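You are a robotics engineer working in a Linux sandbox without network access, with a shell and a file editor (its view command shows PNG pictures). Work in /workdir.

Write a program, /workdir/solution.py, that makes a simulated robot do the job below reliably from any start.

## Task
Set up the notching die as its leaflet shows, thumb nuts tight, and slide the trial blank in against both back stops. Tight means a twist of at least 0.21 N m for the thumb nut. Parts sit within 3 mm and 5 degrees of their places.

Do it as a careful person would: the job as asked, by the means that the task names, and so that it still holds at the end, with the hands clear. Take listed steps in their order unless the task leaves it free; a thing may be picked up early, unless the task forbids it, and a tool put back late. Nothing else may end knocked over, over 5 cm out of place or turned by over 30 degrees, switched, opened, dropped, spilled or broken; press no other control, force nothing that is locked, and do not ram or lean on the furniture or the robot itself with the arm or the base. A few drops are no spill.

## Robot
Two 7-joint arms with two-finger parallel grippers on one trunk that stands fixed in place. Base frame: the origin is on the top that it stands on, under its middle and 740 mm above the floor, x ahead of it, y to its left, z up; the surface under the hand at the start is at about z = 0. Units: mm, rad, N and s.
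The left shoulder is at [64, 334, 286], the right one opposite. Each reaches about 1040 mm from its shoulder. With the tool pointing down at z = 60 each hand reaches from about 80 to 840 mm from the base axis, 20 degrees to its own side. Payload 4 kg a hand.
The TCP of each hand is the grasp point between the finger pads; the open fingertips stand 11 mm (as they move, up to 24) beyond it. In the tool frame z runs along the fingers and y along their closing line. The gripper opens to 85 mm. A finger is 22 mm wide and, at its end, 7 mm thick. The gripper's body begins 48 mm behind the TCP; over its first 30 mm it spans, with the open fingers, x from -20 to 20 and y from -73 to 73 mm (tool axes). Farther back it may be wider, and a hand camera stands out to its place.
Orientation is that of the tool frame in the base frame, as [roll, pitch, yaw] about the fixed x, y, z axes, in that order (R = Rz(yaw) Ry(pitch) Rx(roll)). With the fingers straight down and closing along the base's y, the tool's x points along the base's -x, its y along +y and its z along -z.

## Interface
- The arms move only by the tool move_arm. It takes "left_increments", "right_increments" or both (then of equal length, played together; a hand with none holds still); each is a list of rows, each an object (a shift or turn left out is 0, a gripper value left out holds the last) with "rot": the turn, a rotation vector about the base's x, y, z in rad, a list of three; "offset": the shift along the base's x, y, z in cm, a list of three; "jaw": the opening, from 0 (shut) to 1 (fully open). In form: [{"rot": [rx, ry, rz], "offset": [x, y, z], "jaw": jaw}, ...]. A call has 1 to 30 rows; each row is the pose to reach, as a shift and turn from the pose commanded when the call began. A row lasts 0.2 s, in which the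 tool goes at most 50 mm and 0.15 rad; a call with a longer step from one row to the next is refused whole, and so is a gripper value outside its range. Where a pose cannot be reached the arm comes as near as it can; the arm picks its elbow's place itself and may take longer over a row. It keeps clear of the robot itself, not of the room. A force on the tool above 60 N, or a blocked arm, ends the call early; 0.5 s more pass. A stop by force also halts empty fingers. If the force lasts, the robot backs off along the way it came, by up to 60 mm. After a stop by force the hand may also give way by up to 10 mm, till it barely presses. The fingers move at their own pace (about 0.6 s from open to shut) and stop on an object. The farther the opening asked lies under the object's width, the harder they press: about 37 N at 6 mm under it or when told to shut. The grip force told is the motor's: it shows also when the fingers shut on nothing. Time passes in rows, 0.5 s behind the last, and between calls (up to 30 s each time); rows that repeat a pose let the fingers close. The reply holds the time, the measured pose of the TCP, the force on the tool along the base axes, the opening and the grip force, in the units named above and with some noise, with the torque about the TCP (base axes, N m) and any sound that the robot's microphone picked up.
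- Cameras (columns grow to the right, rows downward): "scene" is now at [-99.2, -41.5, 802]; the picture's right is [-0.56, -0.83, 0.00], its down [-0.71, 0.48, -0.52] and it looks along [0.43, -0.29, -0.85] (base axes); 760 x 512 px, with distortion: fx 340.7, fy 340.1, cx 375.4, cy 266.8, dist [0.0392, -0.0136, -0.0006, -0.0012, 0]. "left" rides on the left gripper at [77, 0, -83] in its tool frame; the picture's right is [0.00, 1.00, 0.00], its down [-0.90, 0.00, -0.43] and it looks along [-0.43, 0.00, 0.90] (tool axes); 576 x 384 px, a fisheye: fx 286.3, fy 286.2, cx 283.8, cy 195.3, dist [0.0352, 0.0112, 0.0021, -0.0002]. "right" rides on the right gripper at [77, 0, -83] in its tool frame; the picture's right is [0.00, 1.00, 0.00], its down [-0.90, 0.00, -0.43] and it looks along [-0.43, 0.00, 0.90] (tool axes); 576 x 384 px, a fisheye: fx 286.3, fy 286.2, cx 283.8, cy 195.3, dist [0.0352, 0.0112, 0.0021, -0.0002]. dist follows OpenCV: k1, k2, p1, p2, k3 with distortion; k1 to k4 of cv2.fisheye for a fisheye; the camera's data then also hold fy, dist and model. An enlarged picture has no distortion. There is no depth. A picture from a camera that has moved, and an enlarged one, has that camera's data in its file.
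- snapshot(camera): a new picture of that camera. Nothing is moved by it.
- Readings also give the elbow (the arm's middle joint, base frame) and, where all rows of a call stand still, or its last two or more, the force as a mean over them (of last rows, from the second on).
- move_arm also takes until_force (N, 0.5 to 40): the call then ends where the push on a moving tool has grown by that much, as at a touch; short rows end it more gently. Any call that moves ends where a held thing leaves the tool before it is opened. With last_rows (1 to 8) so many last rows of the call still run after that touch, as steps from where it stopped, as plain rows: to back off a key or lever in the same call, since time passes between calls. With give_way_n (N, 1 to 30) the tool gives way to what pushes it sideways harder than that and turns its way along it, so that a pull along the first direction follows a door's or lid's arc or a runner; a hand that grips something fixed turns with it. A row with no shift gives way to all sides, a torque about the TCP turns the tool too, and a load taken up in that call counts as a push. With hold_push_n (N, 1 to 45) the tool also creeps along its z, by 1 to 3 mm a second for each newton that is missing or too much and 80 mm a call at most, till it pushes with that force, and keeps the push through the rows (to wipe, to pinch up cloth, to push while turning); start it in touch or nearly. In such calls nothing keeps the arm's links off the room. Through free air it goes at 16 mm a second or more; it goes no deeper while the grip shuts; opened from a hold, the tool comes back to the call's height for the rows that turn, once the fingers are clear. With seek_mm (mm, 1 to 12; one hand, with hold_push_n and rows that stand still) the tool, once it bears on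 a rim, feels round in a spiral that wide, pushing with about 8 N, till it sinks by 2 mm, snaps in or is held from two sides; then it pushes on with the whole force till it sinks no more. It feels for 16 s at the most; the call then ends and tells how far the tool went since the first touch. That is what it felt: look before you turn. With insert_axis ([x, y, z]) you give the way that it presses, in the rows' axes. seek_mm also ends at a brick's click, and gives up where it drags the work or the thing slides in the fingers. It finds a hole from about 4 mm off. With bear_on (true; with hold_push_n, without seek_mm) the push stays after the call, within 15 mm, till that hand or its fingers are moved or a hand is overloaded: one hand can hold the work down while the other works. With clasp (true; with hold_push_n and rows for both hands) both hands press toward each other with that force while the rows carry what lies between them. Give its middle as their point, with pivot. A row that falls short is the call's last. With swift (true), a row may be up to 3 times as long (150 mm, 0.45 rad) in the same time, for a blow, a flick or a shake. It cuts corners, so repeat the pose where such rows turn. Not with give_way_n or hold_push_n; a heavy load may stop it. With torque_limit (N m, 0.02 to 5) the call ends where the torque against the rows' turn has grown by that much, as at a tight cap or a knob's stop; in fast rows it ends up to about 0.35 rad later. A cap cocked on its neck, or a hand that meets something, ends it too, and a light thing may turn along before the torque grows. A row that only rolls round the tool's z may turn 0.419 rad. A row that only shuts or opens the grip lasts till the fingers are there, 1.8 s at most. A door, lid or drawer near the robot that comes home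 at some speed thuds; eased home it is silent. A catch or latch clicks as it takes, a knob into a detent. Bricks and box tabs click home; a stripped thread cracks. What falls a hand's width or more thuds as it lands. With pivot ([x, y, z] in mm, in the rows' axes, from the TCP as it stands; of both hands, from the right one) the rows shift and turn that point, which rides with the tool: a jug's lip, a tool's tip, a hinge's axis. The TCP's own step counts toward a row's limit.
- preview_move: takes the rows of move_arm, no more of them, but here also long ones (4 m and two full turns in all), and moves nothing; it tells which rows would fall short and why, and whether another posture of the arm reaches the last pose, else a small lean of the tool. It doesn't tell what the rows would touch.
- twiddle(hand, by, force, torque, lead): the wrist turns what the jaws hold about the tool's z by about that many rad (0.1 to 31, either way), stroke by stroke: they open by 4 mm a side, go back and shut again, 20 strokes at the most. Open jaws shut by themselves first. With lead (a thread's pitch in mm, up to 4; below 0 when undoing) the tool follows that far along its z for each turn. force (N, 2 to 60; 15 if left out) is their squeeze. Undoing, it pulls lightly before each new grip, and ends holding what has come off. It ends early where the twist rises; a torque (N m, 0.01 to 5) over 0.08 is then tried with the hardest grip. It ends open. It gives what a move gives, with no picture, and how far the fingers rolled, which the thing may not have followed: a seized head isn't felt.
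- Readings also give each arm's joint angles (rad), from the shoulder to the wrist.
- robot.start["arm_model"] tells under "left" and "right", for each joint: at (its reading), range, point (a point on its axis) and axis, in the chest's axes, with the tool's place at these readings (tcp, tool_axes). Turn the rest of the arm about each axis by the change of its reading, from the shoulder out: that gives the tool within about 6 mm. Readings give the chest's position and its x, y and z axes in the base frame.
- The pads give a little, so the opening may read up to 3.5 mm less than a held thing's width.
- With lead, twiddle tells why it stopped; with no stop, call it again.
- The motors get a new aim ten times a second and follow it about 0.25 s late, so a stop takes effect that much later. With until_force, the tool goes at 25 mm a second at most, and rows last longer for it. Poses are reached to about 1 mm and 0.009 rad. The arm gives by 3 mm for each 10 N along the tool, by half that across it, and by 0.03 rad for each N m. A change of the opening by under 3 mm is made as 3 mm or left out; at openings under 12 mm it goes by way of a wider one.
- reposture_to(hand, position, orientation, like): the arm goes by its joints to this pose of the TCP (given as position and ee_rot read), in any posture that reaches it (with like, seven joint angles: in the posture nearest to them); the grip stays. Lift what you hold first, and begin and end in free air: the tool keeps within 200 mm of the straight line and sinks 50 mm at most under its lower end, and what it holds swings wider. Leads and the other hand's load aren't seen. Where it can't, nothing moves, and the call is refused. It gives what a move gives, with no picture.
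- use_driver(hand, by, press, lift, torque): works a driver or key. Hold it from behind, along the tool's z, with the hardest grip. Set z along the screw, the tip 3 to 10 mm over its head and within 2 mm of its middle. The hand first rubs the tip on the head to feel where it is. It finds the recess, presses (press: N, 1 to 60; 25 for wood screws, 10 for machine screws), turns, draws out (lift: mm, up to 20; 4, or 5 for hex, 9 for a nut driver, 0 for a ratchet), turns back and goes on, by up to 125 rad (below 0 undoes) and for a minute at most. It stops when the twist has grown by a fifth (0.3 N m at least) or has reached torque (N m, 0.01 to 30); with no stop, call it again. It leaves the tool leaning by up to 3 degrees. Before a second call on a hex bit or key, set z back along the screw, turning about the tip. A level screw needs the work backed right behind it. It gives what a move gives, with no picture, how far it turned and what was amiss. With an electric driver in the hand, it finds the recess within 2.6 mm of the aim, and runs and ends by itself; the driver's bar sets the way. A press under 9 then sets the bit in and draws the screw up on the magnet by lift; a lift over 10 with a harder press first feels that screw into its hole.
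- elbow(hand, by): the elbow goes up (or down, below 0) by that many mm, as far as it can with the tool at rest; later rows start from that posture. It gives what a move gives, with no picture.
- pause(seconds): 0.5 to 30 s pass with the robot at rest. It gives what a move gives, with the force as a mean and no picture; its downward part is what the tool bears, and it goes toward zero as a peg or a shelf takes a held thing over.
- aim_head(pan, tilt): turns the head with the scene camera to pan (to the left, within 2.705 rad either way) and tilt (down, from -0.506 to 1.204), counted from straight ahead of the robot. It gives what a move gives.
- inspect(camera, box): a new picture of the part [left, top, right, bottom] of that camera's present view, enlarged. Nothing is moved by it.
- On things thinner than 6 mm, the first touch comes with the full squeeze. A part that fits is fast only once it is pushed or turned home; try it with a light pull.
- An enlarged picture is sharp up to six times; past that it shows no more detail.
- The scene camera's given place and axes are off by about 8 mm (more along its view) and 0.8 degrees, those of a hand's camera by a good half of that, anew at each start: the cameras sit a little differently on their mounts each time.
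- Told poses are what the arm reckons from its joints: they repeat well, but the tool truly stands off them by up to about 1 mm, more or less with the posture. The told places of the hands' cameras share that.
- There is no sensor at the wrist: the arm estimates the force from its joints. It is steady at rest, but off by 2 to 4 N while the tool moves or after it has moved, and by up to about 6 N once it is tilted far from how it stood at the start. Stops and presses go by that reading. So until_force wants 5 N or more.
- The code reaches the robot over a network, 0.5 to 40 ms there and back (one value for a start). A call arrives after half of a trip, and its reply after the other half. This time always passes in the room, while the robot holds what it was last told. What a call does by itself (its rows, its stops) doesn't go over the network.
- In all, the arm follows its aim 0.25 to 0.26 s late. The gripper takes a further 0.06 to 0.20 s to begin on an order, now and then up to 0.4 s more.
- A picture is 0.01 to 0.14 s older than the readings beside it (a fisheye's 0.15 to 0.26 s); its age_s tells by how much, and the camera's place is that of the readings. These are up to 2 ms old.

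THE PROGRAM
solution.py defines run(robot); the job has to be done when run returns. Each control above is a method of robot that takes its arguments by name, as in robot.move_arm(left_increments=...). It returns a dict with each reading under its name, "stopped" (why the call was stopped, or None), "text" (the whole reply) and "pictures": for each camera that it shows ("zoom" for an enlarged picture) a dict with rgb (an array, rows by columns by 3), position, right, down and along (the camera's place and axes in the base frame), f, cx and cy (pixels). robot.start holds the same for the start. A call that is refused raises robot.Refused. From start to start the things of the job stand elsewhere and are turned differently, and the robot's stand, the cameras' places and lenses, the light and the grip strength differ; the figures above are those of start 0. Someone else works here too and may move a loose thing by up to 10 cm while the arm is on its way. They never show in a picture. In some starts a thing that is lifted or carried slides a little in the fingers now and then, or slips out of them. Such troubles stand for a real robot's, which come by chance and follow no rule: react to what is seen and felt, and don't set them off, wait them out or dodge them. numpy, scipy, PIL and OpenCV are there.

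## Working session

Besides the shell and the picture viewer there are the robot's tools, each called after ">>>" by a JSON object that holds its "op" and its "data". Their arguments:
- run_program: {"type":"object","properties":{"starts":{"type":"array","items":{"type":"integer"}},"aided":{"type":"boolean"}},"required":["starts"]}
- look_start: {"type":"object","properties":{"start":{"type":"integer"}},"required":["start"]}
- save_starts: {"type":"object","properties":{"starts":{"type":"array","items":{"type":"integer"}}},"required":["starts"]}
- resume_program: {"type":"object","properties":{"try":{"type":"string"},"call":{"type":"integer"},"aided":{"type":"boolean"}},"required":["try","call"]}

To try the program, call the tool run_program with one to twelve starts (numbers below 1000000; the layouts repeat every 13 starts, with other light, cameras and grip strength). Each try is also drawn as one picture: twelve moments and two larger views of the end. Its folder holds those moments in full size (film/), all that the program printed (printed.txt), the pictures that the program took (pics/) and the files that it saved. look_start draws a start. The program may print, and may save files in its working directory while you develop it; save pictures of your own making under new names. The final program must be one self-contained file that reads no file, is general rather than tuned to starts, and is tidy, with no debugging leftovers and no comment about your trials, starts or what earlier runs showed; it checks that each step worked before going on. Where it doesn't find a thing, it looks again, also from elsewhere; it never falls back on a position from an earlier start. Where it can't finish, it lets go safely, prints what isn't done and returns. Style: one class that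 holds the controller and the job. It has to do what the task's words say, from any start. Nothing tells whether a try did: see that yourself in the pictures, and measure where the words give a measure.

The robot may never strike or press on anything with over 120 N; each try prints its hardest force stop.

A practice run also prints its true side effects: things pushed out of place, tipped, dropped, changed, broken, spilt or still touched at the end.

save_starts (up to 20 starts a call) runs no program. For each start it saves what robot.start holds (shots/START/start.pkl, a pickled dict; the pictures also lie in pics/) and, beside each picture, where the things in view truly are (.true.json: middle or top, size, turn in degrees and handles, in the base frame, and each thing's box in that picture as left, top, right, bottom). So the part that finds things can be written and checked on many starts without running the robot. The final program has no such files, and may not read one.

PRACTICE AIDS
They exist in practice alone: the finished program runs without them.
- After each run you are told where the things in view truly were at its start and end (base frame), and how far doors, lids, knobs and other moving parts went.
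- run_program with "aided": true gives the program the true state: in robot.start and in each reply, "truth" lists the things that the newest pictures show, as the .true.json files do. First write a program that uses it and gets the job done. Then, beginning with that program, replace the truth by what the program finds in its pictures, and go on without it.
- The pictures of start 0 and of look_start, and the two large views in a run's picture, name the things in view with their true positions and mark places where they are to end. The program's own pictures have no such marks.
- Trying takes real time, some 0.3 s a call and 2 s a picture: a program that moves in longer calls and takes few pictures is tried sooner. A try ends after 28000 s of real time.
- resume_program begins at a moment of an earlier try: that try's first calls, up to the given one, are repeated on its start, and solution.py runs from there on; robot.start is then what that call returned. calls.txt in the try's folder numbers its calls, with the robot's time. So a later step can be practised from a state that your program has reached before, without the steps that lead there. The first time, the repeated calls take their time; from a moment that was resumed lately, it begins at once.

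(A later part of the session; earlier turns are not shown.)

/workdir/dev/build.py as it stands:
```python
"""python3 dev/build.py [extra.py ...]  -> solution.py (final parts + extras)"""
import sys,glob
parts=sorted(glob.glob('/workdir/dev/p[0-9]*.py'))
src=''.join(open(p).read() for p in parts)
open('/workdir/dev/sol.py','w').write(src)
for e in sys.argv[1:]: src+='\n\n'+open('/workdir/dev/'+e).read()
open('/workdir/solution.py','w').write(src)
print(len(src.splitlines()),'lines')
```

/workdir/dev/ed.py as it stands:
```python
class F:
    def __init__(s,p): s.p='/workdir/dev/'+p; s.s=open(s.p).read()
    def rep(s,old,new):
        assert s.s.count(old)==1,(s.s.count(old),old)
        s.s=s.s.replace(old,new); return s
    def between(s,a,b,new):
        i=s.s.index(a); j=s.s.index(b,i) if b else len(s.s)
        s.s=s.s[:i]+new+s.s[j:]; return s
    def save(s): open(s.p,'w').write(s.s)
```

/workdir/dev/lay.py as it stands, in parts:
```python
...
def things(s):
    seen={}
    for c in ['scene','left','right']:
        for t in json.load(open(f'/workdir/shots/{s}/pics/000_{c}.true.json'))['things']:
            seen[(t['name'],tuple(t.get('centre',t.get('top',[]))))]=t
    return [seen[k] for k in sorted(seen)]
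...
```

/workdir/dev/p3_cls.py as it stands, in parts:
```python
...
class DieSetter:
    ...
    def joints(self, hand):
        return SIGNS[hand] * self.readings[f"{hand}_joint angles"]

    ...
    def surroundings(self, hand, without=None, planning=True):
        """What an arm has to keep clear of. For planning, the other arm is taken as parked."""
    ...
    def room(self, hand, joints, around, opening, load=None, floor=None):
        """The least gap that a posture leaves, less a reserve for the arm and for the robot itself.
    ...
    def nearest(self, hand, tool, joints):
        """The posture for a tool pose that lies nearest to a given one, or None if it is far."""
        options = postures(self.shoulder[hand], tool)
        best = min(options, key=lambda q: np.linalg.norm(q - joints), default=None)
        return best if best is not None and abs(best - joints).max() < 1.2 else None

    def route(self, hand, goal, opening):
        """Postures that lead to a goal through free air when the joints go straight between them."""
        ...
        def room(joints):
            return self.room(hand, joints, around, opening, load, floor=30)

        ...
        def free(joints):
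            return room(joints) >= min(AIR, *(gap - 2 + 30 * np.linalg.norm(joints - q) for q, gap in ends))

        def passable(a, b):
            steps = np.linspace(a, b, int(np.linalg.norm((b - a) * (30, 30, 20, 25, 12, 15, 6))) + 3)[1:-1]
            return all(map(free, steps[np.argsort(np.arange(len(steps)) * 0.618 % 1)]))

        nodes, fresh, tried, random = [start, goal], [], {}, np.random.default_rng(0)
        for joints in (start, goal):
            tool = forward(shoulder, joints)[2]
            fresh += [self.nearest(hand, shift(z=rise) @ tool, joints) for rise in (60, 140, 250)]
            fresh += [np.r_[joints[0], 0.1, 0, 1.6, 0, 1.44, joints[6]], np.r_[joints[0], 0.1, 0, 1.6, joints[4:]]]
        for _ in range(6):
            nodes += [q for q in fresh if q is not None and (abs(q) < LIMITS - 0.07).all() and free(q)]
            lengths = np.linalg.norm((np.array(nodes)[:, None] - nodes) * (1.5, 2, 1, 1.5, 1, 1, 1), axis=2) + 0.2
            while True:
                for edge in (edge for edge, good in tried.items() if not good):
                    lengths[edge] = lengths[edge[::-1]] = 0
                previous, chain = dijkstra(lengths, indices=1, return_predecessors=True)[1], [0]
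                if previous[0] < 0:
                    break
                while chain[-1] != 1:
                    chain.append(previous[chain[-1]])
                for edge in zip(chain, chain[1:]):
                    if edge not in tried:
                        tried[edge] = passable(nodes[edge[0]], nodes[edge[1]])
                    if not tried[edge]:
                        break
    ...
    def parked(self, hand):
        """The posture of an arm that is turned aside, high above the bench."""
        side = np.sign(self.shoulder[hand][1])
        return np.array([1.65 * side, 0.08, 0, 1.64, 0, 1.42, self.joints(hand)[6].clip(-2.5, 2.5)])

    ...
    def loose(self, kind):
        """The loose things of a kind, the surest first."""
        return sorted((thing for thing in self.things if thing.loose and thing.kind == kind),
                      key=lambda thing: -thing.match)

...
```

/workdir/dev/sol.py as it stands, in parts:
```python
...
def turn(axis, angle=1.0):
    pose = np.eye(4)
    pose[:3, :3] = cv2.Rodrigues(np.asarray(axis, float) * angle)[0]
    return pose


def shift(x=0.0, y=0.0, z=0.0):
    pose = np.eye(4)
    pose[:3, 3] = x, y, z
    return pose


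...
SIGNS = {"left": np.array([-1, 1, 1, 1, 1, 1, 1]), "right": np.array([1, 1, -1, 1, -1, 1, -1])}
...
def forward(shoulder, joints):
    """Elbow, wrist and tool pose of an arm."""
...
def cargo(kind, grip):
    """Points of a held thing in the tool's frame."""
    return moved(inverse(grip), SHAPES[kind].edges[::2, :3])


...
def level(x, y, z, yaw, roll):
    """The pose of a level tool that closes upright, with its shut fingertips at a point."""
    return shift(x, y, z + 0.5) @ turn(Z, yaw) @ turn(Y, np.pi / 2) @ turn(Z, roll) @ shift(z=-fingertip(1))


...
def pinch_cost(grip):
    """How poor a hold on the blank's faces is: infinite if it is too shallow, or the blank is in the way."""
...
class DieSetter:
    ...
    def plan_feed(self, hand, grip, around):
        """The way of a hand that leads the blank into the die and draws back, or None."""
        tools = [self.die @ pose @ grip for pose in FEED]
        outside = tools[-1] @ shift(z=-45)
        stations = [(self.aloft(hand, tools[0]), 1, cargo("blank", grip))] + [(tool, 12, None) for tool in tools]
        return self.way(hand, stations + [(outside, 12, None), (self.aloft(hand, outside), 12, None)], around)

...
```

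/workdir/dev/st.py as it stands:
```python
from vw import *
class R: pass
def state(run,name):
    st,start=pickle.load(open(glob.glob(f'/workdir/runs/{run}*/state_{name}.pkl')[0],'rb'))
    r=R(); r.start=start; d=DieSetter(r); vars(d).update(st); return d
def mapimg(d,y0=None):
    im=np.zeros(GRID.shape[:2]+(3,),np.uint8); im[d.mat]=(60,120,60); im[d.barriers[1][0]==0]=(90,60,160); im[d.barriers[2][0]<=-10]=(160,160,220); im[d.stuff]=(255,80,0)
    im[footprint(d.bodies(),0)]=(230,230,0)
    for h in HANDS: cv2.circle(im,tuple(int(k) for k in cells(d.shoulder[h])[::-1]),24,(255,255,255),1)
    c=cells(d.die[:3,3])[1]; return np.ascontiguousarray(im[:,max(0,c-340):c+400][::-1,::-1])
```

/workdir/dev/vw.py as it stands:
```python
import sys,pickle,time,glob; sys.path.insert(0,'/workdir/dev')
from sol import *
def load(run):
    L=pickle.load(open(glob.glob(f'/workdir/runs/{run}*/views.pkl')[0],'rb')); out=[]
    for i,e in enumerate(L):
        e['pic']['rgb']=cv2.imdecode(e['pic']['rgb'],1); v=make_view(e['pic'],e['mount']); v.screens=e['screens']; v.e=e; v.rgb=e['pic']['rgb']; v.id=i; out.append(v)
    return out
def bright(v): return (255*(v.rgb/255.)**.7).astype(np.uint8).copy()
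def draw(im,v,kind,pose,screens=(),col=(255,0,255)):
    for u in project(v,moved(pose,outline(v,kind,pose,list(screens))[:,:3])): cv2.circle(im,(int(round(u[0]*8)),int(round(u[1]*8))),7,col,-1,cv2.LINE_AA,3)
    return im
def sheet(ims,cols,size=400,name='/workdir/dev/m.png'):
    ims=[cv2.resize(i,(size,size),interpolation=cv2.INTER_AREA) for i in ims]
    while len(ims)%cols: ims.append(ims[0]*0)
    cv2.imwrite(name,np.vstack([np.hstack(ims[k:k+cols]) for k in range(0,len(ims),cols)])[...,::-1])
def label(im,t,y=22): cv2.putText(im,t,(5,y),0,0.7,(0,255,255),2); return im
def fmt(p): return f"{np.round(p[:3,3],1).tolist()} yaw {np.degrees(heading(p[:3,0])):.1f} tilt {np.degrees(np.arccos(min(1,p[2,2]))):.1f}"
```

```bash
cd /workdir && cat > dev/t17.py <<'E'
from st import *
d=state('015','blank')
hand='left'
blank=d.loose('blank')[0]
blank.pose=shift(391.9,483.1,40.4)@turn(Z,np.radians(-17.5))
d.stand=SimpleNamespace(kind='stand',pose=shift(395,455.6,0)@turn(Z,np.radians(16.5))@shift(15),loose=False); d.things.append(d.stand)
ar=d.surroundings(hand,blank)
for y,yaw,roll in product(range(-70,71,14),range(-3,4),(np.pi/2,-np.pi/2)):
    g=level(-34,y,0,yaw*np.pi/12,roll)
    w=pinch_cost(g)<np.inf and d.plan_feed(hand,g,ar)
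    if w: print(y,yaw*15,round(roll),round(float(pinch_cost(g)),2),round(float(w.cost),2),w.joints.round(2))
E
cd dev && python3 t17.py
```

```text
-70 -15 2 0.86 0.82 [-2.58  1.19  0.    2.35  0.88  1.25  1.26]
-56 -15 2 0.76 0.88 [-2.39  1.23 -0.28  2.37  0.9   1.45  1.05]
-56 0 2 0.82 1.81 [-2.41  1.14  0.    2.19  0.75  1.37  1.44]
-42 -15 2 0.68 1.79 [-2.67  1.21  0.    2.39  0.8   1.19  1.24]
-42 0 2 0.73 0.48 [-2.44  1.14  0.    2.22  0.72  1.34  1.42]
-28 0 2 0.66 0.52 [-2.48  1.15  0.    2.25  0.69  1.31  1.41]
-14 0 2 0.61 0.56 [-2.51  1.16  0.    2.27  0.66  1.28  1.4 ]
-14 0 -2 0.61 1.39 [-2.51  1.16  0.    2.27  0.66  1.28 -1.74]
0 0 2 0.6 2.14 [-2.55  1.16  0.    2.29  0.62  1.25  1.39]
0 0 -2 0.6 0.6 [-2.55  1.16  0.    2.29  0.62  1.25 -1.75]
14 0 -2 0.61 0.61 [-2.59  1.17  0.    2.32  0.59  1.22 -1.76]
14 15 2 0.58 1.64 [-2.58  1.17  0.3   2.18  0.41  1.22  1.77]
28 0 -2 0.66 0.68 [-2.4   1.21 -0.29  2.34  0.65  1.36 -2.02]
28 15 2 0.61 1.4 [-2.38  1.14  0.    2.21  0.52  1.33  1.48]
42 0 -2 0.73 2.01 [-2.45  1.22 -0.29  2.36  0.61  1.31 -2.03]
42 15 -2 0.68 1.45 [-2.41  1.15  0.    2.24  0.49  1.29 -1.67]
56 15 -2 0.76 0.55 [-2.45  1.16  0.    2.27  0.46  1.26 -1.68]
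70 15 -2 0.86 1.24 [-2.24  1.2  -0.29  2.29  0.53  1.36 -1.96]
```

```bash
cd /workdir && grep -B4 -A3 REFUSED runs/014*/trace.txt | cut -c1-220; python3 - <<'E'
import sys; sys.path.insert(0,'/workdir/dev')
from ed import F
f=F('p3_cls.py')
f.rep('''        for joints in (start, goal):
            tool = forward(shoulder, joints)[2]
            fresh += [self.nearest(hand, shift(z=rise) @ tool, joints) for rise in (60, 140, 250)]
            fresh += [np.r_[joints[0], 0.1, 0, 1.6, 0, 1.44, joints[6]], np.r_[joints[0], 0.1, 0, 1.6, joints[4:]]]
        for _ in range(6):
''','''        for joints in (start, goal):
            lifted = joints
            for rise in (60, 140, 220, 300):
                lifted = self.nearest(hand, shift(z=rise) @ forward(shoulder, joints)[2], lifted)
                if lifted is None:
                    break
                fresh.append(lifted)
            for lean, bend in ((0.1, 1.6), (-0.3, 1.75)):
                fresh += [np.r_[joints[0], lean, 0, bend, wrist] for wrist in
                          (joints[4:], *((0, np.pi - lean - bend, roll) for roll in (start[6], goal[6])))]
        for _ in range(12):
''')
f.save()
E
python3 dev/build.py; cat > dev/t18.py <<'E'
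from st import *
d=state('015','blank')
hand='left'
blank=d.loose('blank')[0]
d.stand=SimpleNamespace(kind='stand',pose=shift(395,455.6,0)@turn(Z,np.radians(16.5))@shift(15),loose=False); d.things.append(d.stand)
ar=d.surroundings(hand,blank)
d.readings['right_joint angles']=SIGNS['right']*d.parked('right')
for y,yaw,roll in product(range(-70,71,14),range(-3,4),(np.pi/2,-np.pi/2)):
    g=level(-34,y,0,yaw*np.pi/12,roll)
    w=pinch_cost(g)<np.inf and d.plan_feed(hand,g,ar)
    if not w: continue
    d.readings['left_joint angles']=SIGNS['left']*np.array([-1.79, 1.12, -0.11, 2.4, -1.28, 1.18, 1.9 if roll>0 else -1.28])
    d.load=SimpleNamespace(thing=blank,hand=hand,width=1,grip=g); t=time.time()
    try: r=d.route(hand,w.joints,1); print(y,yaw*15,round(roll),len(r),round(time.time()-t,1),[q.round(1).tolist() for q in r[1:-1]])
    except RuntimeError as e: print(y,yaw*15,round(roll),e,round(d.room(hand,w.joints,ar,1,cargo('blank',g),30),1))
    d.load=None
E
cd dev && python3 t18.py
```

```text
runs/014_start8/trace.txt-#88 t=194.7 move_arm l n=5 p=[177.1, 231.6, 47.4] F=[-1.9, 1.5, -1.6] o=29.9 q=[-0.07, 0.69, -0.56, 2.4, 0.23, 0.58, 2.43]   
runs/014_start8/trace.txt-#89 t=196.0 move_arm l n=4 p=[218.7, 233.9, 122.8] F=[-2.2, 1.0, -1.0] o=29.9 q=[-0.22, 0.51, -0.67, 2.22, 0.1, 0.96, 2.57]   
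runs/014_start8/trace.txt-<< pick True
runs/014_start8/trace.txt->> put 
runs/014_start8/trace.txt:REFUSED reposture_to it found no way there; nothing moved
runs/014_start8/trace.txt-<< FAIL put reposture_to was refused: it found no way there; nothing moved
runs/014_start8/trace.txt->> recover
runs/014_start8/trace.txt-#91 t=199.1 move_arm l n=8 p=[219.9, 233.4, 183.2] F=[-0.4, 1.8, -2.0] o=29.9 q=[-0.3, 0.36, -0.74, 2.13, 0.01, 1.18, 2.63]   
1805 lines
-70 -15 2 4 1.0 [[-1.9, 0.9, 0.0, 2.5, -1.3, 1.3, 1.8], [-2.4, -0.7, -0.4, 1.9, 0.3, 1.6, 1.3]]
-56 -15 2 4 0.7 [[-1.9, 0.9, 0.0, 2.5, -1.3, 1.3, 1.8], [-2.3, -0.7, -0.4, 1.9, 0.3, 1.6, 1.2]]
-56 0 2 5 0.4 [[-1.9, 0.9, 0.0, 2.5, -1.3, 1.3, 1.8], [-2.7, 0.0, 0.1, 1.5, -0.1, 1.4, 1.9], [-2.4, 1.0, 0.0, 2.3, 0.7, 1.5, 1.5]]
-42 -15 2 4 1.0 [[-1.9, 0.9, 0.0, 2.5, -1.3, 1.3, 1.8], [-2.4, -0.7, -0.4, 1.9, 0.3, 1.6, 1.6]]
-42 0 2 5 0.2 [[-1.9, 0.9, 0.0, 2.5, -1.3, 1.3, 1.8], [-2.4, -0.3, 0.0, 1.8, 0.0, 1.7, 1.9], [-2.4, 0.1, 0.0, 1.6, 0.0, 1.4, 1.9]]
-28 0 2 4 0.1 [[-1.9, 0.9, 0.0, 2.5, -1.3, 1.3, 1.8], [-2.5, 0.1, 0.0, 1.6, 0.0, 1.4, 1.4]]
-14 0 2 4 0.1 [[-1.9, 0.9, 0.0, 2.5, -1.3, 1.3, 1.8], [-2.5, 0.1, 0.0, 1.6, 0.0, 1.4, 1.4]]
-14 0 -2 5 0.8 [[-1.9, 0.9, 0.0, 2.5, -1.3, 1.3, -1.4], [-2.8, 0.0, 0.1, 1.5, -0.1, 1.4, -1.3], [-2.5, 1.0, 0.0, 2.3, 0.6, 1.4, -1.7]]
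0 0 2 4 0.1 [[-1.9, 0.9, 0.0, 2.5, -1.3, 1.3, 1.8], [-2.6, 0.1, 0.0, 1.6, 0.0, 1.4, 1.4]]
0 0 -2 4 0.1 [[-1.9, 0.9, 0.0, 2.5, -1.3, 1.3, -1.4], [-2.6, 0.1, 0.0, 1.6, 0.0, 1.4, -1.8]]
14 0 -2 4 0.1 [[-1.9, 0.9, 0.0, 2.5, -1.3, 1.3, -1.4], [-2.6, 0.1, 0.0, 1.6, 0.0, 1.4, -1.8]]
14 15 2 4 0.3 [[-1.9, 0.9, 0.0, 2.5, -1.3, 1.3, 1.8], [-2.6, -0.3, 0.0, 1.8, 0.0, 1.7, 1.8]]
28 0 -2 4 0.4 [[-1.9, 0.9, 0.0, 2.5, -1.3, 1.3, -1.4], [-2.7, 0.0, 0.1, 1.5, -0.1, 1.4, -1.4]]
28 15 2 4 0.4 [[-1.9, 0.9, 0.0, 2.5, -1.3, 1.3, 1.8], [-2.1, -0.3, -0.4, 1.7, -0.2, 1.3, 1.8]]
42 0 -2 4 0.2 [[-1.9, 0.9, 0.0, 2.5, -1.3, 1.3, -1.4], [-2.4, -0.3, 0.0, 1.8, 0.0, 1.7, -1.3]]
42 15 -2 4 0.5 [[-1.9, 0.9, 0.0, 2.5, -1.3, 1.3, -1.4], [-2.2, -0.3, -0.4, 1.7, -0.2, 1.3, -1.4]]
56 15 -2 4 0.1 [[-1.9, 0.9, 0.0, 2.5, -1.3, 1.3, -1.4], [-2.4, -0.3, 0.0, 1.8, 0.0, 1.7, -1.7]]
70 15 -2 4 2.0 [[-1.9, 0.9, 0.0, 2.5, -1.3, 1.3, -1.4], [-2.4, 0.1, -0.7, 1.9, -0.1, 1.4, -1.1]]
```

```bash
cd /workdir && grep -A12 REFUSED runs/014_start8/trace.txt | cut -c1-200; cd dev; sed -i "s/=SIGNS\['left'\]\*np.array(\[-1.79/=np.array([-1.79/" t18.py; python3 t18.py
```

```text
REFUSED reposture_to it found no way there; nothing moved
<< FAIL put reposture_to was refused: it found no way there; nothing moved
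>> recover
#91 t=199.1 move_arm l n=8 p=[219.9, 233.4, 183.2] F=[-0.4, 1.8, -2.0] o=29.9 q=[-0.3, 0.36, -0.74, 2.13, 0.01, 1.18, 2.63]   
>> set_aside 
#92 t=207.8 reposture_to l n=0 p=[331.1, 123.9, 164.4] F=[-0.6, 1.8, -1.5] o=29.9 q=[0.38, 0.61, -0.36, 1.66, 0.12, 1.36, -0.02]   
#93 t=216.4 reposture_to l n=0 p=[351.5, -41.0, 151.9] F=[-0.3, 1.7, -2.5] o=29.9 q=[1.08, 0.84, 0.05, 1.2, 0.2, 1.53, -2.66]   
#94 t=217.5 reposture_to l n=0 p=[351.4, -41.7, 91.4] F=[1.2, 0.6, -1.1] o=29.9 q=[1.05, 0.92, -0.01, 1.25, 0.25, 1.42, -2.72]   
#95 t=218.4 move_arm l n=2 p=[352.4, -41.2, 93.4] F=[0.0, 0.5, -2.3] o=29.9 q=[1.05, 0.92, -0.01, 1.24, 0.25, 1.42, -2.72]   
#96 t=219.5 move_arm l n=3 p=[351.1, -41.9, 47.3] F=[-1.0, 1.1, -3.2] o=29.9 q=[1.05, 0.98, -0.0, 1.27, 0.24, 1.33, -2.74]   
#97 t=221.6 move_arm l n=8 p=[351.7, -41.0, 26.5] F=[-0.5, 0.5, 0.2] o=29.9 q=[1.06, 1.02, 0.0, 1.27, 0.24, 1.3, -2.75]   
#98 t=222.5 move_arm l n=1 p=[351.7, -41.0, 26.6] F=[-0.5, 0.5, 0.7] o=39.4 q=[1.06, 1.02, 0.0, 1.27, 0.24, 1.3, -2.75]   
#99 t=224.4 move_arm l n=7 p=[351.7, -41.2, 86.0] F=[0.1, 0.7, -1.7] o=39.4 q=[1.05, 0.93, -0.01, 1.25, 0.25, 1.41, -2.73]   
-70 -15 2 6 8.3 [[1.7, 0.9, 0.0, 2.5, -1.3, 1.3, 1.8], [-1.4, -0.6, 0.0, 2.1, 0.5, 0.9, 1.5], [-2.6, 0.2, 0.0, 2.3, 0.9, 2.0, 2.1], [-2.6, 1.0, 0.0, 2.4, 0.9, 1.3, 1.4]]
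-56 -15 2 the left arm finds no free way 25.9
-56 0 2 the left arm finds no free way 5.7
-42 -15 2 the left arm finds no free way 12.2
-42 0 2 the left arm finds no free way 19.6
-28 0 2 the left arm finds no free way 30.0
-14 0 2 4 0.6 [[1.8, 0.1, 0.0, 1.6, 0.0, 1.4, 1.9], [-2.5, -0.3, 0.0, 1.8, 0.0, 1.7, 1.4]]
-14 0 -2 5 6.3 [[-1.9, -0.4, 0.2, 1.9, 0.1, 1.6, -1.6], [-2.6, 0.2, -0.0, 2.2, 0.6, 1.4, -2.1], [-2.5, 0.7, 0.0, 2.4, 0.6, 1.6, -1.5]]
0 0 2 4 0.6 [[1.8, 0.1, 0.0, 1.6, 0.0, 1.4, 1.9], [-2.6, -0.3, 0.0, 1.8, 0.0, 1.7, 1.4]]
0 0 -2 the left arm finds no free way 18.7
14 0 -2 4 0.7 [[1.8, 0.1, 0.0, 1.6, 0.0, 1.4, -1.3], [-2.6, -0.3, 0.0, 1.8, 0.0, 1.7, -1.8]]
14 15 2 4 0.6 [[1.8, 0.1, 0.0, 1.6, 0.0, 1.4, 1.9], [-2.6, -0.3, 0.0, 1.8, 0.0, 1.7, 1.8]]
28 0 -2 4 0.5 [[1.8, 0.1, 0.0, 1.6, 0.0, 1.4, -2.0], [-2.4, -0.3, 0.0, 1.8, 0.0, 1.7, -2.0]]
28 15 2 4 0.6 [[1.7, 0.9, 0.0, 2.5, -1.3, 1.3, 1.8], [-2.4, -0.3, 0.0, 1.8, 0.0, 1.7, 1.9]]
42 0 -2 4 0.5 [[1.8, 0.1, 0.0, 1.6, 0.0, 1.4, -2.0], [-2.4, -0.3, 0.0, 1.8, 0.0, 1.7, -2.0]]
42 15 -2 6 6.9 [[1.7, 0.9, 0.0, 2.5, -1.3, 1.3, -1.4], [-2.4, -0.3, 0.0, 1.8, 0.0, 1.7, -1.3], [-3.0, 0.5, 0.5, 1.7, 0.0, 1.8, -1.3], [-2.4, 1.0, 0.0, 2.3, 0.5, 1.4, -1.6]]
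56 15 -2 5 0.8 [[1.7, 0.9, 0.0, 2.5, -1.3, 1.3, -1.4], [-2.4, -0.3, 0.0, 1.8, 0.0, 1.7, -1.7], [-2.4, 1.0, 0.0, 2.3, 0.4, 1.4, -1.6]]
70 15 -2 the left arm finds no free way 11.2
```

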